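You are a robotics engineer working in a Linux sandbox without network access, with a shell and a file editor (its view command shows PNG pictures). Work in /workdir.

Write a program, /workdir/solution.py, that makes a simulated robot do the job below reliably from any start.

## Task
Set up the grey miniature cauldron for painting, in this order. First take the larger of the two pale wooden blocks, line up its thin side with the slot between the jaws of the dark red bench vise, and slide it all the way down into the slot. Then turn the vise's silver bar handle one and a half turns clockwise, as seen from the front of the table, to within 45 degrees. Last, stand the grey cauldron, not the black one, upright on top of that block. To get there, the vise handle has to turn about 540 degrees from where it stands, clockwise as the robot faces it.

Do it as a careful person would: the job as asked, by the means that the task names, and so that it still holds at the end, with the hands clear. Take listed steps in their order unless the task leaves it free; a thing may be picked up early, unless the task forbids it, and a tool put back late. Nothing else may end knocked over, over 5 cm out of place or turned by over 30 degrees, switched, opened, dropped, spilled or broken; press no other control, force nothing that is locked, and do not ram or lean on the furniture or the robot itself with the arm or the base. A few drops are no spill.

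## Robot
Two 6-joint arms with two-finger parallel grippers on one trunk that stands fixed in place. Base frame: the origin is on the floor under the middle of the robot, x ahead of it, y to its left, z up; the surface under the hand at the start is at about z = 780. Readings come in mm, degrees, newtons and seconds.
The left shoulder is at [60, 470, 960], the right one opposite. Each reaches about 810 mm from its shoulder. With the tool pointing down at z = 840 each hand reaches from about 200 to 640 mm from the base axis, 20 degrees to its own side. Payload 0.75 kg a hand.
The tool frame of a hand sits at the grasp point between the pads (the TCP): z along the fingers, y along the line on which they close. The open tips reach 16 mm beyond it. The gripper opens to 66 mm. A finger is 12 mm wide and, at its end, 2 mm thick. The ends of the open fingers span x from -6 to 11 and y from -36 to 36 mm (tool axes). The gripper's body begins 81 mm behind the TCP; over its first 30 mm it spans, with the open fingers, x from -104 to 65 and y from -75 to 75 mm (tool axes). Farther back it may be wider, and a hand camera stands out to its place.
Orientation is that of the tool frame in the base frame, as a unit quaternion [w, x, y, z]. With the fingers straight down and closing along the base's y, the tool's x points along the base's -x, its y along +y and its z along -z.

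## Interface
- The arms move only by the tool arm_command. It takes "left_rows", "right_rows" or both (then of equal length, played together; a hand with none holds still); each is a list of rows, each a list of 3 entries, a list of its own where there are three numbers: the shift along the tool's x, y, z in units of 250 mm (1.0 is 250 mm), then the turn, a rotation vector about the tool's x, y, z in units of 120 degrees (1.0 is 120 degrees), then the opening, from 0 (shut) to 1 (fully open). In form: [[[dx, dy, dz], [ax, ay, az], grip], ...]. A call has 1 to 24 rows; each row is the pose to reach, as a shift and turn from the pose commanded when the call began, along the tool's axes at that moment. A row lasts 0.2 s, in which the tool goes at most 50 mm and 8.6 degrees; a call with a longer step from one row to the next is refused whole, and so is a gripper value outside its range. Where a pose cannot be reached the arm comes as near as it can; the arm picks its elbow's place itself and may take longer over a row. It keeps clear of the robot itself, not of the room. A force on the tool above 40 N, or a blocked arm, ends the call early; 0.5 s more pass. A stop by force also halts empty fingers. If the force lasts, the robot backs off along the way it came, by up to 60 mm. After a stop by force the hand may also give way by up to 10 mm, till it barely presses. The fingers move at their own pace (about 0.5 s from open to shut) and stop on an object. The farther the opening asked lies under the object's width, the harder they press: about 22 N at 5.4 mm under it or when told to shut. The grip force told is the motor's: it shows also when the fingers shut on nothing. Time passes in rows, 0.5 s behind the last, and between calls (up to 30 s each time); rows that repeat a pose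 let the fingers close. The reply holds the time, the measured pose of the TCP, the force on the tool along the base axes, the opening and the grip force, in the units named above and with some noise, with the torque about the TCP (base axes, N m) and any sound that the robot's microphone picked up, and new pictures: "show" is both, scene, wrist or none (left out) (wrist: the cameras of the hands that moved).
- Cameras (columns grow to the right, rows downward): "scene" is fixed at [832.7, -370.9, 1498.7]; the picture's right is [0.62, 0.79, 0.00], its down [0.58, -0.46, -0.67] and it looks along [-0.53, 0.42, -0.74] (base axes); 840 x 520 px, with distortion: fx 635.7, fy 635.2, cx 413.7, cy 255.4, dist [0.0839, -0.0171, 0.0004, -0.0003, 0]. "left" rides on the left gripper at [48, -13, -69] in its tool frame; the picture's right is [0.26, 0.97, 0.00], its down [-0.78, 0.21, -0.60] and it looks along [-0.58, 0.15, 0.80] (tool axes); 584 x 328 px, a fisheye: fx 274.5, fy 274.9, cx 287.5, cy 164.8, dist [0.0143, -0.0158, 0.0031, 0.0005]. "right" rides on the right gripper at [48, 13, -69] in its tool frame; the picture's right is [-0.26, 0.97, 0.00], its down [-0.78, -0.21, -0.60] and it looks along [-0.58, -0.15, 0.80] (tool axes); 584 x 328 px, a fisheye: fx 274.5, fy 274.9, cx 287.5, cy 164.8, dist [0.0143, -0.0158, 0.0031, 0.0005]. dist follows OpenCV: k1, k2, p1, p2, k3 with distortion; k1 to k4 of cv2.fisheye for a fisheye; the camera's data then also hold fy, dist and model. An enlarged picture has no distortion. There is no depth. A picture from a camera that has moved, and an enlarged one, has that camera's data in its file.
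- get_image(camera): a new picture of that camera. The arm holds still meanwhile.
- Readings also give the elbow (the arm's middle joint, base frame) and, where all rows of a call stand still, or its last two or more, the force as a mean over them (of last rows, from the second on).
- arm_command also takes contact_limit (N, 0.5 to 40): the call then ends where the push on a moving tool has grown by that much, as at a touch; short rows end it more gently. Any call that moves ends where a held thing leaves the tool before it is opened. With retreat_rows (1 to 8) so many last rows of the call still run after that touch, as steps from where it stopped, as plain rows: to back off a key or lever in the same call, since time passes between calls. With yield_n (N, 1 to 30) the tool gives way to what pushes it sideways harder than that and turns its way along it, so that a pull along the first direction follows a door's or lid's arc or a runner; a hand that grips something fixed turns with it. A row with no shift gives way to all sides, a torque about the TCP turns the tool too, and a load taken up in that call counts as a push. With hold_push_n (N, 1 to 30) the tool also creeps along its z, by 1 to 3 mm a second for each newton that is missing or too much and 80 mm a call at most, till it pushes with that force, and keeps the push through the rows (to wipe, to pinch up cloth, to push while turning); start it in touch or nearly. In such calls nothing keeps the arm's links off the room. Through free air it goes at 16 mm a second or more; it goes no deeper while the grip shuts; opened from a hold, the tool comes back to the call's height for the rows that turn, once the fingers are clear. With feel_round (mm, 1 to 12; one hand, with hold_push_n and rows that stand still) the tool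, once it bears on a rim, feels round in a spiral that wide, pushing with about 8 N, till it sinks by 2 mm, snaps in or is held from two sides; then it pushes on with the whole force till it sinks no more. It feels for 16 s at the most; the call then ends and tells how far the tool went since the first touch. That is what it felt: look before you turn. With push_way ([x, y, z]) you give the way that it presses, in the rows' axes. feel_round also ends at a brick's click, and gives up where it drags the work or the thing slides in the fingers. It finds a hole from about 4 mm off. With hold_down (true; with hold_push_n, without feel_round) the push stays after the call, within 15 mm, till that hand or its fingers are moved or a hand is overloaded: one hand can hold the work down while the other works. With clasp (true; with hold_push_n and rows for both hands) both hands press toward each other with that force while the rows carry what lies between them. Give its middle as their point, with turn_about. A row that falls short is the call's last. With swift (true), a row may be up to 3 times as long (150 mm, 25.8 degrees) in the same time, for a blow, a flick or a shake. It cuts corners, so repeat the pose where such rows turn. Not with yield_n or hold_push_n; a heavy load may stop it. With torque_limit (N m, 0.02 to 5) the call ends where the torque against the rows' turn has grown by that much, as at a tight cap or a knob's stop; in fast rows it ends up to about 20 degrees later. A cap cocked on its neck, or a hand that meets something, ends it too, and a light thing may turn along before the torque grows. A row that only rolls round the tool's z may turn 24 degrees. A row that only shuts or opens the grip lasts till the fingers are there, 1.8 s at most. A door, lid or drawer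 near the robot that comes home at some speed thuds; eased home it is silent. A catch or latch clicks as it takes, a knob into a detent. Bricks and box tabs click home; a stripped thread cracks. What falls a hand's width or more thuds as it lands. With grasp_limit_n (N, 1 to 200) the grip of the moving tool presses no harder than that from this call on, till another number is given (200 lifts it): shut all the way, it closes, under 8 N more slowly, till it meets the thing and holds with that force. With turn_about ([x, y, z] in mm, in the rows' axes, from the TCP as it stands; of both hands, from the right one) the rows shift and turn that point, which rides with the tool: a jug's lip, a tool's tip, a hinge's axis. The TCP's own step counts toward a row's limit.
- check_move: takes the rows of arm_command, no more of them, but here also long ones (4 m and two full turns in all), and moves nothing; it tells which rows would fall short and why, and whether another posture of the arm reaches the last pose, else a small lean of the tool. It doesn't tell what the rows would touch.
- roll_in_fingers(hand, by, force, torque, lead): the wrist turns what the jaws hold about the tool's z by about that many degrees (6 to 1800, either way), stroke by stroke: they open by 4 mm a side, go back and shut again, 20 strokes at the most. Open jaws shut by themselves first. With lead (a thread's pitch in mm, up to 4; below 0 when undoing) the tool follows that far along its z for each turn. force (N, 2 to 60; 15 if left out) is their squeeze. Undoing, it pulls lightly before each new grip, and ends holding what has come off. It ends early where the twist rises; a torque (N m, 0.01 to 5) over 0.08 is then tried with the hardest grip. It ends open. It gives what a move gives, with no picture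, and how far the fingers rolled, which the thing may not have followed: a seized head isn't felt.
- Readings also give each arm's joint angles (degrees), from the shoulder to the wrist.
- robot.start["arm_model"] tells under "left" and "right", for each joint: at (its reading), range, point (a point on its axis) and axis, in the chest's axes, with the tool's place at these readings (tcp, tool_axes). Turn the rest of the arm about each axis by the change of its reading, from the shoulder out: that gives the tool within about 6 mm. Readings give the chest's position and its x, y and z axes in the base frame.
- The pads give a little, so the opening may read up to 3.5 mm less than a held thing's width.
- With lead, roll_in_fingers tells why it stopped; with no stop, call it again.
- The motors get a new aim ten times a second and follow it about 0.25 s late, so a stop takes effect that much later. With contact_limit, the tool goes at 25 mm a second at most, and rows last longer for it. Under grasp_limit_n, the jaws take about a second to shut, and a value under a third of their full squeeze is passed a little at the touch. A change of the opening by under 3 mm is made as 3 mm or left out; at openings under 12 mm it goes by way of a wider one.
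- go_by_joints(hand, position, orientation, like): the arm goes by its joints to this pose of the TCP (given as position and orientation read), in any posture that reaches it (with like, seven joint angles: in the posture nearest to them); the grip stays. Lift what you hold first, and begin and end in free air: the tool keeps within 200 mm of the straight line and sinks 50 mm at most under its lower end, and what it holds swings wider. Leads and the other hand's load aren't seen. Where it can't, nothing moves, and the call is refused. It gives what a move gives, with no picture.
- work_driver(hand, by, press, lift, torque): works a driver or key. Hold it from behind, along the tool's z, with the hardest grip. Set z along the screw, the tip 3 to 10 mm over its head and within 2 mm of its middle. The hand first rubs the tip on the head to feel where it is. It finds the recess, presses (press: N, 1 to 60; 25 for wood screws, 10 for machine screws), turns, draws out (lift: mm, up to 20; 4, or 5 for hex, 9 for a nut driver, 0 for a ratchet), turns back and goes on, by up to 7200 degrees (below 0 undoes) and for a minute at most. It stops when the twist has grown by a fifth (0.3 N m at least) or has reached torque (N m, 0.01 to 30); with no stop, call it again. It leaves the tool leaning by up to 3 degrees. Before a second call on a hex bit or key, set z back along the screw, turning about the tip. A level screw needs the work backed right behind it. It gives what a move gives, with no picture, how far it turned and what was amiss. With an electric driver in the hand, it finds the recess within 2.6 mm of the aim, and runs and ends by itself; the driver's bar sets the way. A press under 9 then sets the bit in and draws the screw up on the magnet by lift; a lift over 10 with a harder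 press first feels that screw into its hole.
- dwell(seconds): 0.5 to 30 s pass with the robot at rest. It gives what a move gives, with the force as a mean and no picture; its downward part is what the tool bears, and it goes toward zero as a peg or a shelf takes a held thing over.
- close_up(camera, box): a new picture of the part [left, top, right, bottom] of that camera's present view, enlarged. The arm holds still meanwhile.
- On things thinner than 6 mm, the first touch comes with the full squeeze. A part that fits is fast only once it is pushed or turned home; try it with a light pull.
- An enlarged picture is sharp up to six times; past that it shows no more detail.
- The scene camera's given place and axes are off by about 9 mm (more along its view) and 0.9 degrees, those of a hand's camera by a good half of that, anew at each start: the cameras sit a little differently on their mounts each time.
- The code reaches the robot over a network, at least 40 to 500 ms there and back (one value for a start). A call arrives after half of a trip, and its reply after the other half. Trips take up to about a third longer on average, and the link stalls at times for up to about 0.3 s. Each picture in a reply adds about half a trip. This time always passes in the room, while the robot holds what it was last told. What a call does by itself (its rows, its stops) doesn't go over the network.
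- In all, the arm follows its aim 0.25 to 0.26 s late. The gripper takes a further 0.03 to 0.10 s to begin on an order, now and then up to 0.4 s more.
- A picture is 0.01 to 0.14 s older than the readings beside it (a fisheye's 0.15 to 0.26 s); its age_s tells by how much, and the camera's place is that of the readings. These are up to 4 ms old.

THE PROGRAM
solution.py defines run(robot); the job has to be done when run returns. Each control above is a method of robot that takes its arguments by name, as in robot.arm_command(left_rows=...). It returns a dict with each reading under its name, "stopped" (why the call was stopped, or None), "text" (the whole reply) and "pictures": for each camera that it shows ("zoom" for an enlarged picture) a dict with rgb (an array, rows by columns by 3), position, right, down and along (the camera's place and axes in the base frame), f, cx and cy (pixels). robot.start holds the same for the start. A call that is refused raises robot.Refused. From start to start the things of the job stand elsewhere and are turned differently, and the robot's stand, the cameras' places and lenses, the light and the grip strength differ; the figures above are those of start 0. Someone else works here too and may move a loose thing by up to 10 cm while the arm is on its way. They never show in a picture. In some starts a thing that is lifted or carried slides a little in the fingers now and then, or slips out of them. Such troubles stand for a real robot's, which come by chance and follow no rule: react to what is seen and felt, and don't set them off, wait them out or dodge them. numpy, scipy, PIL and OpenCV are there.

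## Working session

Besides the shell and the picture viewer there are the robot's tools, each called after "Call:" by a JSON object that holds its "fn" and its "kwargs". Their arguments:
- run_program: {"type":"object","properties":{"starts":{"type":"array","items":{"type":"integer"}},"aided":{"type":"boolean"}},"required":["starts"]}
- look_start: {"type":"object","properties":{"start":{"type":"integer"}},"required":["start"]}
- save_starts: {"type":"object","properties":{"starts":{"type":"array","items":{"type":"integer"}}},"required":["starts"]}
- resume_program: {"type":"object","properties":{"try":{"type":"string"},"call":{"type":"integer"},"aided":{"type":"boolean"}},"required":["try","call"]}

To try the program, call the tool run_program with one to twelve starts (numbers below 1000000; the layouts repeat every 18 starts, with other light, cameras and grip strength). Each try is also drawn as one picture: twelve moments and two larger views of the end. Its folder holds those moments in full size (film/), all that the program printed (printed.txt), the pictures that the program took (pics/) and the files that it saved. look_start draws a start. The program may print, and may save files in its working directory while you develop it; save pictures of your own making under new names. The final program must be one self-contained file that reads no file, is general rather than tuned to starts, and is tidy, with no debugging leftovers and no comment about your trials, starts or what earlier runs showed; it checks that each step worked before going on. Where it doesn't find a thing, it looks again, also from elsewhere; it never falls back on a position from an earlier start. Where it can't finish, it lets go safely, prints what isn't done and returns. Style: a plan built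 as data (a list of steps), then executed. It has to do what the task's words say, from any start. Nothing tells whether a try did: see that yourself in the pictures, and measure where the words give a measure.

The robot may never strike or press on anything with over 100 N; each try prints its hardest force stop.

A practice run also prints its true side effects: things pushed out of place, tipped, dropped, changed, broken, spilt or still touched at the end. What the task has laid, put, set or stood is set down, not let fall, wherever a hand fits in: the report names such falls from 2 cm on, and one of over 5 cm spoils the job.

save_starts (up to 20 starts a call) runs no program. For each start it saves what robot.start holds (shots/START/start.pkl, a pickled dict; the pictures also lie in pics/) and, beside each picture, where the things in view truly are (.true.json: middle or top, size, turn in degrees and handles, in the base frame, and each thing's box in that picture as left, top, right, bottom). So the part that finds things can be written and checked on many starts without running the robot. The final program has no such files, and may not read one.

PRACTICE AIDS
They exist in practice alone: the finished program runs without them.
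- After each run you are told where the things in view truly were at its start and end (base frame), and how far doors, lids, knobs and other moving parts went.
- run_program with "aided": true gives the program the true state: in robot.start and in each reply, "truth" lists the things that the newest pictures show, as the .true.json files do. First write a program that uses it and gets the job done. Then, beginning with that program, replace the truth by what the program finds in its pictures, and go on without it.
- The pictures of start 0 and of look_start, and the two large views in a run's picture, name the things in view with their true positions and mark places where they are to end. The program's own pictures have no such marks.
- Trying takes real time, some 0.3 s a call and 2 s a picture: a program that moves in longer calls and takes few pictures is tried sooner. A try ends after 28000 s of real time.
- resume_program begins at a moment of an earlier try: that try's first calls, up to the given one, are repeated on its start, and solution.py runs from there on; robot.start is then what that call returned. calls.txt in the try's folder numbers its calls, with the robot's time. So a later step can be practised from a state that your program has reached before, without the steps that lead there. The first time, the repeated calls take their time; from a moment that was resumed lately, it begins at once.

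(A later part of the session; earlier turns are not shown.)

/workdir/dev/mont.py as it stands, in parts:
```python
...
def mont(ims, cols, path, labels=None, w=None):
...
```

```bash
cd /workdir; cat dev/vis.py dev/fit.py dev/models.py dev/lib.py dev/mont.py
```

```text
BALL = unit(np.array([d for d in itertools.product((-1, 0, 1), repeat=3) if any(d)], float))

class Part:
    """A convex body: the hull of `points`, grown by `rounding`."""
    def __init__(self, points, colour, rounding=0.0, creases=(), outline=True):
        self.points = np.asarray(points, float)
        self.colour, self.rounding, self.creases, self.outline = colour, rounding, creases, outline
        grown = (self.points[:, None] + rounding * BALL).reshape(-1, 3) if rounding else self.points
        self.planes = np.unique(ConvexHull(grown).equations.round(4), axis=0)

    def entry(self, eye, rays):
        """How far along each ray it enters the body; infinite where it misses."""
        slope = rays @ self.planes[:, :3].T
        at = -(self.planes[:, :3] @ eye + self.planes[:, 3]) / np.where(np.abs(slope) < 1e-9, 1e-9, slope)
        first = np.where(slope < 0, at, -np.inf).max(1)
        last = np.where(slope >= 0, at, np.inf).min(1)
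        return np.where((first < last) & (last > 0), first, np.inf)

    def edges(self, eye, spacing):
        """Points on the outline and creases, `spacing` radians apart, with tangents and outward normals."""
        rel = self.points - eye
        ahead = unit(rel.mean(0))
        side = unit(np.cross(ahead, np.eye(3)[np.argmin(np.abs(ahead))]))
        depth = rel @ ahead
        if depth.min() < 1 or not self.outline:
            return np.zeros((0, 10))
        flat = np.stack([rel @ side, rel @ np.cross(ahead, side)], 1) / depth[:, None]
        ring = cv2.convexHull((flat * 1000).astype(np.float32), returnPoints=False).ravel()
        pairs = list(zip(ring, np.roll(ring, -1)))
        known = {frozenset(p) for p in pairs}
        pairs = np.array(pairs + [p for p in self.creases if frozenset(p) not in known])
        a, b = rel[pairs[:, 0]], rel[pairs[:, 1]]
        ends = np.cumsum(np.linalg.norm(unit(a) - unit(b), axis=1))
        at = np.arange(spacing / 2, ends[-1], spacing)
        k = np.searchsorted(ends, at)
        share = 1 - (ends[k] - at) / np.diff(ends, prepend=0)[k]
        normal = unit(np.cross(b, a))[k]
        points = eye + a[k] + (b - a)[k] * share[:, None] + self.rounding * normal
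        return np.column_stack([points, unit(b - a)[k], normal, k >= len(ring)])

def box(x, y, z, colour, rounding=0.0, **more):
    spans = [(min(s) + rounding, max(s) - rounding) for s in (x, y, z)]
    creases = [(i, i | b) for i in range(8) for b in (1, 2, 4) if not i & b] if more.pop('sharp', False) else ()
    return Part(list(itertools.product(*spans)), colour, rounding, creases, **more)

def lathe(profile, colour, axis=2, middle=(0, 0, 0), rounding=0.0, sides=24, **more):
    """A round body from (radius, height) pairs along the given axis."""
    a = np.linspace(0, 2 * np.pi, sides, endpoint=False)
    rings = [np.column_stack([r * np.cos(a), r * np.sin(a), np.full(sides, h)]) for r, h in profile]
    return Part(np.roll(np.vstack(rings), axis + 1, axis=1) + middle, colour, rounding, **more)

class View:
    def __init__(self, pic):
        self.pic = pic
        self.rgb = pic['rgb'].astype(np.float32)
        self.pose = np.eye(4)
        self.pose[:3, :3] = Rotation.from_matrix(np.column_stack([pic['right'], pic['down'], pic['along']])).as_matrix()
        self.pose[:3, 3] = pic['position']
        self.f = pic['f']
    def pixels(self, P):
        pic = self.pic
        k = pic.get('dist')
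        if pic.get('model') == 'fisheye':
            r = np.maximum(np.hypot(P[..., 0], P[..., 1]), 1e-9)
            t = np.arctan2(r, P[..., 2])
            xy = P[..., :2] * (t * np.polyval([*k[::-1], 1], t * t) / r)[..., None]
        else:
            xy = P[..., :2] / np.maximum(P[..., 2:], 1e-3)
            if k is not None:
                r2 = np.minimum((xy * xy).sum(-1, keepdims=True), 2)
                xy = xy * (1 + k[0] * r2 + k[1] * r2 * r2)
        return xy * [pic['f'], pic.get('fy', pic['f'])] + [pic['cx'], pic['cy']]
    def sample(self, uv, image=None):
        image = self.rgb if image is None else image
        m = uv.reshape(-1, uv.shape[-2], 2).astype(np.float32)
        return cv2.remap(image, m, None, cv2.INTER_LINEAR, borderMode=cv2.BORDER_REPLICATE).reshape(uv.shape[:-1] + image.shape[2:])
    def inside(self, uv, margin=4):
        h, w = self.rgb.shape[:2]
        ok = (uv[..., 0] > margin) & (uv[..., 1] > margin) & (uv[..., 0] < w - 1 - margin) & (uv[..., 1] < h - 1 - margin)
        if self.pic.get('model') == 'fisheye':
            ok &= np.hypot(uv[..., 0] - w / 2, uv[..., 1] - h / 2) < .49 * w
        return ok

def visible_edges(view, parts, T, spacing=5, hiders=(), owner=False):
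    """T: object -> camera."""
    eye = inv(T)[:3, 3]
    per = [p.edges(eye, spacing / view.f) for p in parts]
    E = np.vstack(per)
    own = np.concatenate([np.full(len(e), i) for i, e in enumerate(per)])
    keep = view.inside(view.pixels(apply(T, E[:, :3])))
    E, own = E[keep], own[keep]
    dist = np.linalg.norm(E[:, :3] - eye, axis=1)
    off = E[:, 6:9] * np.maximum(dist * 1.5 / view.f, .4)[:, None]
    rays = unit(np.vstack([E[:, :3] - off, E[:, :3] + off, E[:, :3]]) - eye)
    hit = np.array([p.entry(eye, rays) for p in parts]).reshape(len(parts), 3, -1)
    names = np.array([p.colour for p in parts] + [''])
    first = np.where(np.isinf(hit.min(0)), -1, hit.argmin(0))
    keep = (hit[:, 2].min(0) > dist - .6) | ((hit[:, 2].argmin(0) == own) & (E[:, 9] == 0))
    keep &= (first[0] == own) | (E[:, 9] > 0)
    inner, outer = names[first[0]], names[first[1]]
    far = hit[:, 1].min(0) > dist + 8
    keep &= (inner != outer) | (E[:, 9] > 0)
    if owner: return E[keep], inner[keep], outer[keep], own[keep]
    return E[keep], inner[keep], outer[keep]

COL = {'red': (0, 255, 0), 'steel': (0, 200, 255), 'black': (255, 255, 0), 'grey': (255, 0, 255), 'wood': (0, 0, 255), '': (255, 255, 255)}
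def overlay(view, items, scale=1, gain=1.0):
    im = cv2.resize(np.clip(view.rgb * gain, 0, 255).astype(np.uint8), None, fx=scale, fy=scale, interpolation=cv2.INTER_CUBIC)
    for parts, T in items:
        E, a, b = visible_edges(view, parts, T, 3 / scale * 1.5)
        for (u, v), c in zip((view.pixels(apply(T, E[:, :3])) + .5) * scale - .5, a):
            cv2.circle(im, (int(round(u * 16)), int(round(v * 16))), 10, COL.get(c, (255, 255, 255)), -1, cv2.LINE_AA, 4)
    return im
def sigmoid(x):
    return 1 / (1 + np.exp(-np.clip(x, -30, 30)))

def looks_like(colour, c):
    """How well pixel colours c fit a material, from 0 to 1."""
    r, g, b = np.moveaxis(c, -1, 0)
    red = sigmoid(((r - g) / (r + g + 12) - .22) / .035)
    if colour == 'red':
        return red
    if colour == 'black':
        return sigmoid((75 - c.max(-1)) / 10) * (1 - .7 * red)
    if colour == 'hole':
        return np.ones_like(r)
    if colour == 'grey':
        return .3 + .7 * sigmoid((.2 - (r - b) / (r + b + 12)) / .03)
    if colour == 'wood':
        return sigmoid(((r - b) / (r + b + 12) - .08) / .03) * (1 - .7 * red)
    return 1 - .7 * red

def side_fit(inner, outer, ci, co):
    w = np.ones(ci.shape[:-1], np.float32)
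    for a, b in set(zip(inner, outer)):
        k = (inner == a) & (outer == b)
        w[k] = looks_like(a, ci[k]) * (looks_like(b, co[k]) if b else 1 - .85 * looks_like(a, co[k]) if a in ('red', 'black') else 1)
    return w

def contrast(a, b):
    return np.linalg.norm(a - b, axis=-1) / np.sqrt(np.linalg.norm(a + b, axis=-1) / 440 + .05)

def image_frame(view, E, T):
    P = apply(T, E[:, :3])
    uv = view.pixels(P)
    t = unit(view.pixels(P + .05 * E[:, 3:6] @ T[:3, :3].T) - uv)
    n = np.column_stack([t[:, 1], -t[:, 0]])
    n *= np.sign(((view.pixels(P + .05 * E[:, 6:9] @ T[:3, :3].T) - uv) * n).sum(1))[:, None]
    return uv, t, n

def profiles(view, E, inner, outer, T, reach):
    uv, t, n = image_frame(view, E, T)
    s = np.arange(-reach - 3, reach + 3.01, .5)
    at = uv[:, None] + s[:, None] * n[:, None]
    c = sum(view.sample(at + k * t[:, None]) for k in (-1.5, 0, 1.5)) / 3
    g = contrast(c[:, 4:-8], c[:, 8:-4])
    raw = np.linalg.norm(c[:, 4:-8] - c[:, 8:-4], axis=-1)
    w = side_fit(inner, outer, c[:, 1:-11], c[:, 11:-1]) * view.inside(at[:, 6:-6], 2)
    peak = (raw[:, 1:-1] >= raw[:, :-2]) & (raw[:, 1:-1] > raw[:, 2:])
    bend = np.minimum(raw[:, :-2] - 2 * raw[:, 1:-1] + raw[:, 2:], -1e-6)
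    where = s[7:-7] + np.clip(.25 * (raw[:, :-2] - raw[:, 2:]) / bend, -.25, .25)
    score = (g * g / (g * g + 20 ** 2) * w)[:, 1:-1] * peak
    return uv, n, where, score

def refine(view, parts, T, sigma=(10, 10, 10, 5, 5, 5), reaches=(10, 6, 3, 3), spacing=4, prior=None):
    prior = T if prior is None else prior
    sigma = np.array(sigma, float)
    for reach in reaches:
        E, inner, outer = visible_edges(view, parts, T, spacing)
        if len(E) < 12:
            return T, 0.0, None
        uv, n, where, score = profiles(view, E, inner, outer, T, reach)
        J = np.column_stack([((view.pixels(apply(T @ pose(d[:3], d[3:]), E[:, :3])) - uv) * n).sum(1) / .01 for d in np.eye(6) * .01])
        D = inv(prior) @ T
        off = np.r_[D[:3, 3], turn_of(D)]
        x = np.zeros(6)
        rows = np.arange(len(E))
        for width in np.geomspace(reach / 2, max(.8, reach / 5), 8):
            gain = score / (1 + ((where - (J @ x)[:, None]) / width) ** 2) ** 2
            k = gain.argmax(1)
            w = gain[rows, k] / (4 * width ** 2)
            H = J.T @ (J * w[:, None]) + np.diag(sigma ** -2)
            x = np.linalg.solve(H, J.T @ (w * where[rows, k]) - off / sigma ** 2)
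        T = T @ pose(x[:3], x[3:])
    return T, float(gain.max(1).mean()), np.sqrt(np.diag(np.linalg.inv(H)))

def coarse(view, parts, T, reach=9., depths=(0,), rolls=(0,), keep=3):
    """Search the turns of the camera (up to `reach` degrees) that bring the model onto the picture."""
    step = max(2, int(round(view.f / 140)))
    soft = cv2.GaussianBlur(view.rgb, (0, 0), step * .5)
    span = np.arange(-int(np.radians(reach) * view.f / step), int(np.radians(reach) * view.f / step) + 1) * step
    grid = np.stack(np.meshgrid(span, span), -1).reshape(-1, 2)
    found = []
    for depth, roll in itertools.product(depths, rolls):
        way = unit(apply(T, np.mean([p.points.mean(0) for p in parts], 0)))
        U = pose(way * depth, way * roll) @ T
        E, inner, outer = visible_edges(view, parts, U, step * 3)
        if len(E) < 12:
            continue
        pick = np.linspace(0, len(E) - 1, min(len(E), 140)).astype(int)
        E, inner, outer = E[pick], inner[pick], outer[pick]
        uv, t, n = image_frame(view, E, U)
        at = uv[:, None] + grid
        ci, co = view.sample(at - step * 1.2 * n[:, None], soft), view.sample(at + step * 1.2 * n[:, None], soft)
        g = contrast(ci, co)
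        score = (g * g / (g * g + 25 ** 2) * side_fit(inner, outer, ci, co) * view.inside(at)).mean(0)
        score = score * (1 - .15 * (grid ** 2).sum(1) / max(span[-1], 1) ** 2)
        best = grid[score.argmax()]
        J = np.column_stack([(view.pixels(apply(pose(turn=d) @ U, E[:, :3])) - uv).ravel() for d in np.eye(3)])
        found.append((score.max(), pose(turn=np.linalg.lstsq(J, np.tile(best, len(E)), rcond=None)[0]) @ U))
    return [U for _, U in sorted(found, key=lambda f: -f[0])[:keep]]

def locate(view, parts, T, sigma=(10, 10, 10, 5, 5, 5), **search):
    starts = coarse(view, parts, T, **search) or [T]
    return max((refine(view, parts, U, sigma, [max(3, r * view.f / 300) for r in (8, 5, 3, 2)]) for U in starts), key=lambda f: f[1])
VP = dict(bx0=-45, bx1=46, by=49, bz=8, br=3, gap=32, W=31.5, zt=60.5, zb=34, th=2.6, fx1=42, pxb=40, fy=31.5, fz=60.5, fr=3, mx=19., my=31.5, mz=60.5, mr=3,
          beamx=-76, beamy=24, beamz0=8, rx=-59.5, ry=25.4, ry0=22.5, rz=30, rzb=24.5, nx0=-75.5, nx1=-61.5, nr=12, ny=21, sx=35, sx2=36, sy=38.5, sz=11, sr=5,
          skx0=-39, skx1=-21, sky=32, skz=20, px0=13, py=32, cap=37.3, cap0=29.5, capr=5.2, barr=2.8, hub0=-131, hub1=-114, hubr=7.5, scr=4.7)
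def vise(P=VP, shut=0., angle=0.):
    g = type('P', (), P)
    far = g.gap / 2
    near = -far + shut
    a = np.radians(np.linspace(20, 160, 9))
    nut = [(x, y, z) for x in (g.nx0 + 1, g.nx1 - 1) for y, z in [(-g.ny, 29), (g.ny, 29)] + list(zip((g.nr - 1) * np.cos(a), 44 + (g.nr - 1) * np.sin(a)))]
    parts = [box((g.bx0, g.bx1), (-g.by, g.by), (0, g.bz), 'red', g.br),
             box((g.px0, g.pxb), (-g.py, g.py), (4, 33), 'red', 2),
             box((far + g.th, g.fx1), (-g.fy, g.fy), (28, g.fz), 'red', g.fr),
             box((g.beamx, 20), (-g.beamy, g.beamy), (g.beamz0, 30), 'red', 2),
             Part(nut, 'red', 1),
             box((near - g.mx, near - g.th), (-g.my, g.my), (30, g.mz), 'red', g.mr),
             box((g.skx0 + shut, g.skx1 + shut), (-g.sky, g.sky), (g.skz, 34), 'red', 2),
             box((far, far + g.th), (-g.W, g.W), (g.zb, g.zt), 'steel'),
             box((near - g.th, near), (-g.W, g.W), (g.zb, g.zt), 'steel'),
             lathe([(g.scr, g.hub1), (g.scr, near - g.mx + 1)], 'steel', 0, (0, 0, 44), sides=12),
             lathe([(g.hubr, g.hub0), (g.hubr, g.hub1)], 'steel', 0, (0, 0, 44), sides=16)]
    for s in (-1, 1):
        parts.append(box((g.rx, 15), (s * g.ry0, s * g.ry), (g.rzb, g.rz + .3), 'steel'))
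        for x in (-g.sx, g.sx2):
            parts.append(lathe([(g.sr, 7), (g.sr, g.sz)], 'steel', 2, (x, s * g.sy, 0), sides=12))
    if angle is not None:
        H = pose((-123, 0, 44), (angle, 0, 0))
        for prof, col in [([(g.barr, -30), (g.barr, 30)], 'steel'), ([(g.capr, g.cap0), (g.capr, g.cap)], 'black'), ([(g.capr, -g.cap0), (g.capr, -g.cap)], 'black')]:
            parts.append(Part(apply(H, lathe(prof, col, 1, sides=12).points), col))
    return parts

ZS=[7,9,12,16,20,24,28,32,36,40]
CP=dict(zip(['r%d'%z for z in ZS],[14,18.5,23,26.5,28.3,29,28.6,27.3,25.3,23]),z0=7,neck=22,rim=24,rimz=46.3,rimr=1.7,mouth=19.5,mouthz=47,lug=30,lugx=2.7,lugz0=38,lugz1=45,foot=17,f0=2,f1=3.7)
def pot(P=CP):
    g=type('P',(),P)
    parts=[lathe([(P['r%d'%z],z if z>7 else g.z0) for z in ZS],'grey',sides=32), lathe([(g.neck,38),(g.neck,45)],'grey'), lathe([(g.rim,g.rimz)],'grey',rounding=g.rimr,sides=32),
           lathe([(g.mouth,48),(g.mouth,48.2)],'hole',sides=32)]
    for s in (-1,1): parts.append(box((-g.lugx,g.lugx),(s*21,s*g.lug),(g.lugz0,g.lugz1),'grey',1.2))
    for a in np.radians([0,120,240]): parts.append(lathe([(g.f0,0),(g.f1,9)],'grey',2,(g.foot*np.cos(a),g.foot*np.sin(a),0),sides=12))
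    return parts
def block(): return [box((-12.5,12.5),(-20,20),(0,40),'wood',sharp=True)]
def moved(parts,T): return [Part(apply(T,p.points),p.colour,p.rounding,p.creases) for p in parts]
import sys, pickle, time
sys.path.insert(0,'dev')
for f in ['src/00_geom.py','dev/vis.py','dev/fit.py','dev/models.py']: exec(open(f).read())
from mont import mont
np.set_printoptions(linewidth=200, suppress=True, precision=2)
def qpose(p,R):
    T=np.eye(4); T[:3,:3]=R; T[:3,3]=p; return T
import sys, pickle, numpy as np, cv2
def mont(ims, cols, path, labels=None, w=None):
    w = w or max(i.shape[1] for i in ims)
    ims=[cv2.resize(i,(w,int(round(i.shape[0]*w/i.shape[1]))),interpolation=cv2.INTER_AREA if w<i.shape[1] else cv2.INTER_CUBIC) for i in ims]
    h = max(i.shape[0] for i in ims)
    rows = (len(ims)+cols-1)//cols
    W = np.zeros((rows*h, cols*w, 3), np.uint8)
    for k, i in enumerate(ims):
        i=np.ascontiguousarray(i).copy()
        if labels: cv2.putText(i, str(labels[k]), (5, 18), cv2.FONT_HERSHEY_SIMPLEX, .6, (0,255,255), 2)
        W[k//cols*h:k//cols*h+i.shape[0], k%cols*w:k%cols*w+i.shape[1]] = i
    cv2.imwrite(path, W[..., ::-1])
if __name__ == '__main__':
    L = pickle.load(open(sys.argv[1], 'rb'))
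    mont([l['pic']['rgb'] for l in L], 3, sys.argv[2], [l['tag'] for l in L], 584)
```

```bash
cd /workdir; cat dev/e4.py dev/t5.py; python3 -c "
import pickle,numpy as np
np.set_printoptions(linewidth=200, suppress=True, precision=2)
s=pickle.load(open('shots/0/start.pkl','rb'))
for k,v in s.items():
    if k=='pictures':
        for c,p in v.items(): print(c,{a:(b if a!='rgb' else b.shape) for a,b in p.items()})
    elif k!='text': print(k,v)
"; cat shots/0/pics/000_scene.true.json | head -c 5000
```

```text
def run(robot):
    T = {t['name']: t for t in robot.start['truth']}
    vy = T['vise handle']['pivot'][1]
    side = 'right' if vy < 0 else 'left'
    sg = 1 if side == 'right' else -1
    other = 'left' if side == 'right' else 'right'
    A = Arm(robot, side); B = Arm(robot, other)
    C = Chain(robot.start, side); CB = Chain(robot.start, other)
    def goto(A, C, p, R):
        q = C.ik(np.array(p, float), R, [45, 40, 70, -30, 50, 60])
        r = robot.go_by_joints(hand=A.side, position=list(p), orientation=list(np.roll(Rot.from_matrix(R).as_quat(), 1)), like=list(np.insert(q, 2, 0)))
        A.take(r); A.cp, A.cR = np.array(p, float), R
        print('goto', p, r['clock'], np.round(q, 1), np.round(A.q[C.use] - q, 1))
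        return q
    goto(B, CB, [330, sg * 330, 1020], tool(10, -sg * 20))
    data = []
    for k, (p, R) in enumerate([([400, vy, 980], tool(0)), ([470, vy, 930], tool(10)), ([330, vy + 30, 880], tool(30)), ([370, vy + 30, 860], tool(45)), ([480, vy, 880], tool(38)),
                 ([560, vy, 920], tool(30)), ([590, vy, 900], tool(45)), ([631, vy, 895], tool(45)), ([590, vy - sg * 30, 910], tool(40, sg * 35)), ([540, vy - sg * 70, 920], tool(35, sg * 50))]):
        q0 = goto(A, C, p, R)
        for d, dq in enumerate([np.array([-1, -5, -2, -2, -2, -2.]), np.zeros(6)]):
            a, Rr = C.fk(q0 + dq)
            A.move(a, Rr, step=10, hold=1, verbose=False)
            qa = C.ik(A.p, A.R, A.q[C.use])
            data.append((k, d, q0 + dq, qa))
            print('  ', k, d, np.round(qa - q0 - dq, 2), A.f)
            A.shot(f'{k}_{d}')
    A.move(A.cp + [-50, 0, 50])
    q0 = goto(A, C, [400, vy, 950], tool(10))
    for g in [1, .6, .3, 0]:
        A.move(grip=g, hold=5); A.shot(f'grip{g}'); A.shot(f'gripz{g}', [130, 0, 450, 320])
    goto(A, C, [330, -sg * 330, 1020], tool(10, sg * 20))
    goto(B, CB, [560, vy + sg * 150, 900], tool(40, -sg * 65))
    B.shot('obs'); B.shot('obsz', [200, 40, 400, 240])
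    pickle.dump(A.log + B.log, open('log.pkl', 'wb'))
    pickle.dump(data, open('fr.pkl', 'wb'))
exec(open('dev/lib.py').read())
def scene(P,Q,which):
    out=[]
    if 'v' in which: out+=vise(P)
    if 'p' in which: out+=moved(pot(Q),pose([-221,-90,0]))
    if 'b' in which: out+=moved(block(),pose([-221,30,0]))
    return out
D=pickle.load(open('dev/views.pkl','rb'))
V=[View(d[0]) for d in D]; Ts=[d[3] for d in D]
keys=list(VP)+list(CP); P=dict(VP,**CP); P0=dict(P)
nk=len(keys); nv=len(V)
for it,reach in enumerate([2.5,2.5,2,2,1.5,1.2,1,1]):
    sc={w:scene(P,P,w) for w in ('v','p','vpb')}
    dsc={w:[scene(dict(P,**{k:P[k]+.02}),dict(P,**{k:P[k]+.02}),w) for k in keys] for w in sc}
    H=np.zeros((nk+6*nv,)*2); b=np.zeros(nk+6*nv); qs=[]
    for i,(v,d) in enumerate(zip(V,D)):
        parts=sc[d[1]]; T=Ts[i]
        E,inner,outer,own=visible_edges(v,parts,T,4,owner=True)
        ppm=v.f/np.linalg.norm(apply(T,E[:,:3]),axis=1)
        r=max(3,reach*np.median(ppm))
        uv,n,where,score=profiles(v,E,inner,outer,T,r)
        width=r/2.5
        gain=score/(1+(where/width)**2)**2; k=gain.argmax(1); rows=np.arange(len(E))
        w=gain[rows,k]; e=where[rows,k]; qs.append(w.mean())
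        w=w/ (0.5+0.12*np.median(ppm))**2
        J=np.zeros((len(E),nk+6*nv))
        J[:,nk+6*i:nk+6*i+6]=np.column_stack([((v.pixels(apply(T@pose(x[:3],x[3:]),E[:,:3]))-uv)*n).sum(1)/.01 for x in np.eye(6)*.01])
        ppm=((v.pixels(apply(T,E[:,:3]+.01*E[:,6:9]))-uv)*n).sum(1)/.01
        for j in range(nk):
            for o in np.unique(own):
                a,c=parts[o],dsc[d[1]][j][o]
                if a.rounding==c.rounding and np.array_equal(a.points,c.points): continue
                m=own==o; N=E[m,6:9]
                J[m,j]=((c.points@N.T).max(0)+c.rounding-(a.points@N.T).max(0)-a.rounding)/.02*ppm[m]
        H+=J.T@(J*w[:,None]); b+=J.T@(w*e)
        H[nk+6*i:nk+6*i+6,nk+6*i:nk+6*i+6]+=np.eye(6)*.01
    for j,k in enumerate(keys):
        s=.02 if k=='r24' else 1.0
        H[j,j]+=1/s**2; b[j]+=(P0[k]-P[k])/s**2
    x=np.linalg.solve(H,b)
    for j,k in enumerate(keys): P[k]+=x[j]
    for i in range(nv): Ts[i]=Ts[i]@pose(x[nk+6*i:nk+6*i+3],x[nk+6*i+3:nk+6*i+6])
    print(it,np.mean(qs))
sd=np.sqrt(np.diag(np.linalg.inv(H)))
print({k:(round(float(P[k]),1),round(float(sd[j]),1)) for j,k in enumerate(keys)})
pickle.dump(P,open('dev/P.pkl','wb'))
pickle.dump([(d[0],d[1],d[2],T) for d,T in zip(D,Ts)],open('dev/views2.pkl','wb'))
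mont([overlay(V[i],[(scene(P,P,D[i][1]),Ts[i])],1,1.5)[::-1,::-1] for i in (19,27,18,36,37,38)],3,'pics/a.png')
stopped None
clock 0.0
left_position [282.5, 65.2, 1077.0]
left_orientation [-0.003, 0.0, 1.0, 0.006]
left_ft_force [0.2, 0.1, 0.5]
left_wrist_torque [-0.03, -0.01, -0.01]
left_finger_gap 65.9
left_finger_force 0.1
left_joint angles [61.2, 22.8, 0.0, 55.0, 0.0, 102.9, 61.2]
left_elbow [143.1, 319.8, 1213.0]
right_position [375.0, -285.4, 1036.1]
right_orientation [-0.004, 0.0, 1.0, -0.004]
right_ft_force [-0.5, -0.4, 0.3]
right_wrist_torque [0.0, 0.0, 0.01]
right_finger_gap 65.9
right_finger_force 0.2
right_joint angles [30.4, 1.7, 0.0, 92.6, 0.0, 86.4, 30.3]
right_elbow [118.8, -435.0, 1258.0]
chest position [0.3, -0.1, 960.1]
chest axes [[1.0, 0.0, 0.0], [0.0, 1.0, 0.0], [0.0, 0.0, 1.0]]
scene {'position': array([ 832.7, -370.9, 1498.7]), 'right': array([0.62, 0.79, 0.  ]), 'down': array([ 0.58, -0.46, -0.67]), 'along': array([-0.53,  0.42, -0.74]), 'f': 635.7, 'cx': 413.7, 'cy': 255.4, 'fy': 635.2, 'dist': array([ 0.08, -0.02,  0.  , -0.  ,  0.  ]), 'model': 'radial', 'age_s': 0.141, 'rgb': (520, 840, 3)}
right {'position': array([ 327.7, -271.9, 1105. ]), 'right': array([ 0.26,  0.97, -0.01]), 'down': array([ 0.78, -0.2 ,  0.59]), 'along': array([ 0.57, -0.16, -0.81]), 'f': 274.5, 'cx': 287.5, 'cy': 164.8, 'fy': 274.9, 'dist': array([ 0.01, -0.02,  0.  ,  0.  ]), 'model': 'fisheye', 'age_s': 0.168, 'rgb': (328, 584, 3)}
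left {'position': array([ 235.5,   51.9, 1147.4]), 'right': array([-0.26,  0.97,  0.01]), 'down': array([0.78, 0.2 , 0.6 ]), 'along': array([ 0.57,  0.16, -0.8 ]), 'f': 274.5, 'cx': 287.5, 'cy': 164.8, 'fy': 274.9, 'dist': array([ 0.01, -0.02,  0.  ,  0.  ]), 'model': 'fisheye', 'age_s': 0.179, 'rgb': (328, 584, 3)}
arm_model {'left': {'at': [61.2, 22.82, 0.0, 54.99, -0.02, 102.94, 61.17], 'range': [[-175.0, 175.0], [-104.0, 70.0], [0.0, 0.0], [2.0, 178.0], [-175.0, 175.0], [-105.0, 126.0], [-175.0, 175.0]], 'point': [[60.0, 470.0, -48.0], [60.0, 470.0, 0.0], [60.0, 470.0, 0.0], [142.5, 319.9, 253.4], [236.7, 148.6, 295.6], [283.8, 63.0, 316.8], [283.2, 64.2, 212.0]], 'axis': [[0.0, 0.0, -1.0], [0.8763, 0.4818, 0.0], [0.0, 0.0, 0.0], [0.8763, 0.4818, 0.0], [-0.471, 0.8565, -0.2111], [0.8762, 0.4819, 0.0003], [0.0061, -0.0116, 0.9999]], 'slides': [False, False, False, False, False, False, False], 'tcp': [282.7, 65.3, 117.0], 'tool_axes': [[-1.0, -0.0005, 0.0053], [-0.0004, 0.9999, 0.0116], [-0.0053, 0.0116, -0.9999]]}, 'right': {'at': [30.41, 1.66, 0.0, 92.6, -0.04, 86.43, 30.34], 'range': [[-175.0, 175.0], [-104.0, 70.0], [0.0, 0.0], [2.0, 178.0], [-175.0, 175.0], [-105.0, 126.0], [-175.0, 175.0]], 'point': [[60.0, -470.0, -48.1], [60.0, -470.0, 0.0], [60.0, -470.0, 0.0], [118.8, -435.5, 298.1], [290.9, -334.5, 283.3], [376.9, -284.0, 275.9], [375.8, -284.7, 171.1]], 'axis': [[0.0, 0.0, 1.0], [-0.5062, 0.8624, 0.0], [0.0, 0.0, 0.0], [-0.5062, 0.8624, 0.0], [0.86, 0.5048, -0.0743], [-0.5062, 0.8624, -0.0007], [-0.0101, -0.0067, -0.9999]], 'slides': [False, False, False, False, False, False, False], 'tcp': [374.9, -285.4, 76.1], 'tool_axes': [[-1.0, -0.0005, 0.0093], [-0.0006, 1.0, -0.0067], [-0.0093, -0.0067, -0.9999]]}}
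{"time_s": 0.0, "things": [{"name": "wooden block", "centre": [410.0, -50.0, 800.0], "size": [40.0, 25.0, 40.0], "yaw": -90.0, "tilt": 0, "foot_top_z": [780.0, 820.0], "box": [389, 299, 423, 342]}, {"name": "vise jaws", "top": [631.0, -80.0, 810.0], "size": [48.0, 30.0], "yaw": -90.0}, {"name": "vise handle", "centre": [531.0, -80.0, 824.0], "handles": [[508.0, -104.0, 824.0]], "moves": "turns", "axis": [1.0, 0.0, 0.0], "pivot": [560.0, -80.0, 824.0], "now": 0.0, "shut_open": [-1440.0, 3720.0], "box": [410, 352, 486, 422]}, {"name": "miniature cauldron", "centre": [410.0, -170.0, 804.0], "size": [58.0, 58.0, 48.0], "yaw": -90.0, "tilt": 0, "foot_top_z": [780.0, 828.0], "box": [309, 339, 355, 387]}, {"name": "grey cauldron bail", "centre": [428.0, -170.0, 813.0], "handles": [[441.0, -170.0, 807.0]], "moves": "turns", "axis": [0.0, -1.0, 0.0], "pivot": [410.0, -170.0, 821.0], "now": -115.0, "shut_open": [-115.0, 115.0], "box": [309, 345, 358, 386]}, {"name": "blank card tag", "centre": [525.0, -265.0, 780.0], "size": [85.0, 50.0, 1.0], "yaw": -87.0, "tilt": 0, "foot_top_z": [780.0, 781.0], "box": [275, 451, 363, 523]}, {"name": "rubber stamp", "centre": [600.0, -250.0, 818.0], "size": [62.0, 30.0, 77.0], "yaw": -85.0, "tilt": 0, "foot_top_z": [780.0, 857.0], "box": [351, 496, 398, 522]}, {"name": "craft stick", "centre": [559.0, -198.0, 781.0], "size": [114.0, 11.0, 2.0], "yaw": 2.0, "tilt": 0, "foot_top_z": [780.0, 782.0], "box": [353, 440, 419, 517]}, {"name": "craft stick", "centre": [555.0, -182.0, 781.0], "size": [114.0, 11.0, 2.0], "yaw": 1.0, "tilt": 0, "foot_top_z": [780.0, 782.0], "box": [363, 429, 427, 506]}, {"name": "craft stick", "centre": [559.0, -166.0, 781.0], "size": [114.0, 11.0, 2.0], "yaw": -1.0, "tilt": 0, "foot_top_z": [780.0, 782.0], "box": [377, 423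, 439, 500]}, {"name": "craft stick", "centre": [555.0, -150.0, 781.0], "size": [114.0, 11.0, 2.0], "yaw": -2.0, "tilt": 0, "foot_top_z": [780.0, 782.0], "box": [386, 413, 447, 489]}, {"name": "ink pad", "centre": [595.0, -410.0, 788.0], "size": [110.0, 144.0, 16.0], "yaw": -90.0, "tilt": 0, "foot_top_z": [780.0, 796.0]}, {"name": "vise jaw", "centre": [605.0, -80.0, 824.0], "moves": "slides", "axis": [1.0, 0.0, 0.0], "now": 0.0, "shut_open": [31.0, -12.0], "box": [461, 401, 519, 459]}, {"name": "wooden disc", "centre": [538.0, 180.0, 785.0], "size": [60.0, 60.0, 6.0], "yaw": -90.0, "tilt": 0, "foot_top_z": [782.0, 788.0], "box": [568, 286, 612, 322]}, {"name": "sanding disc", "centre": [736.0, -280.0, 860.0], "moves": "turns", "axis": [1.0, 0.0, 0.0], "pivot": [736.0, -280.0, 860.0], "now": 0.0, "shut_open": [0.0, 360.0]}, {"name": "short dowel", "centre": [600.0, 112.0, 784.0], "size": [140.0, 3.0, 3.0], "yaw": 2.0, "tilt": 0, "foot_top_z": [782.0, 786.0], "box": [551, 325, 637, 395]}]}
```

View /workdir/start0/pics/000_scene.png

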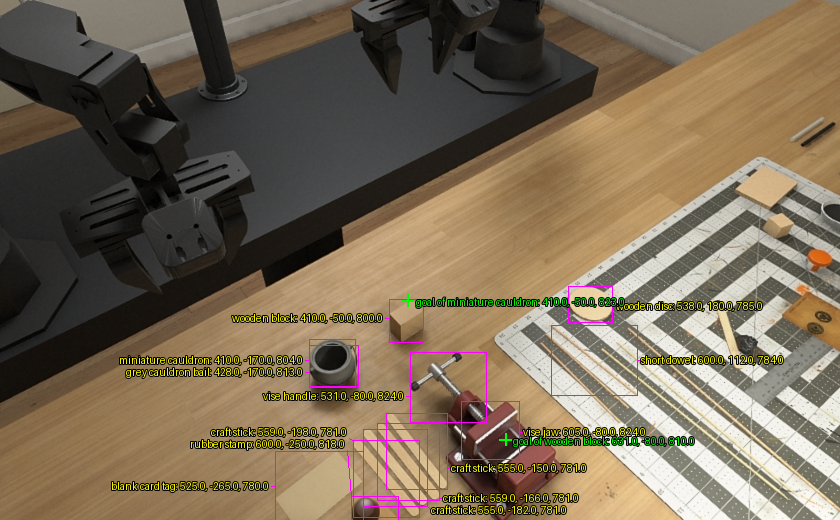

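```bash
cd /workdir; python3 - <<'E'
exec(open('dev/lib.py').read())
L=pickle.load(open('runs/006_start0/log.pkl','rb'))
print([l['tag'] for l in L])
S=[l for l in L if l['tag'].endswith('_1') or l['tag'].startswith('obs')]
mont([l['pic']['rgb'][::-1,::-1] for l in S[:11]],3,'pics/a.png',[l['tag'] for l in S],584)
S=[l for l in L if l['tag'].startswith('grip')]
mont([l['pic']['rgb'] for l in S if 'z' in l['tag']],2,'pics/b.png',[l['tag']+' %.1f'%l['gap'] for l in S if 'z' in l['tag']],584)
print({k:v for k,v in S[1]['pic'].items() if k!='rgb'})
E
```

```text
['0_0', '0_1', '1_0', '1_1', '2_0', '2_1', '3_0', '3_1', '4_0', '4_1', '5_0', '5_1', '6_0', '6_1', '7_0', '7_1', '8_0', '8_1', '9_0', '9_1', 'grip1', 'gripz1', 'grip0.6', 'gripz0.6', 'grip0.3', 'gripz0.3', 'grip0', 'gripz0', 'obs', 'obsz']
{'position': array([ 340.5,  -68.7, 1002.5]), 'right': array([0.25, 0.97, 0.03]), 'down': array([ 0.67, -0.2 ,  0.72]), 'along': array([ 0.7 , -0.16, -0.7 ]), 'f': 380.5, 'cx': 285.8, 'cy': 303.4, 'age_s': 0.182}
```

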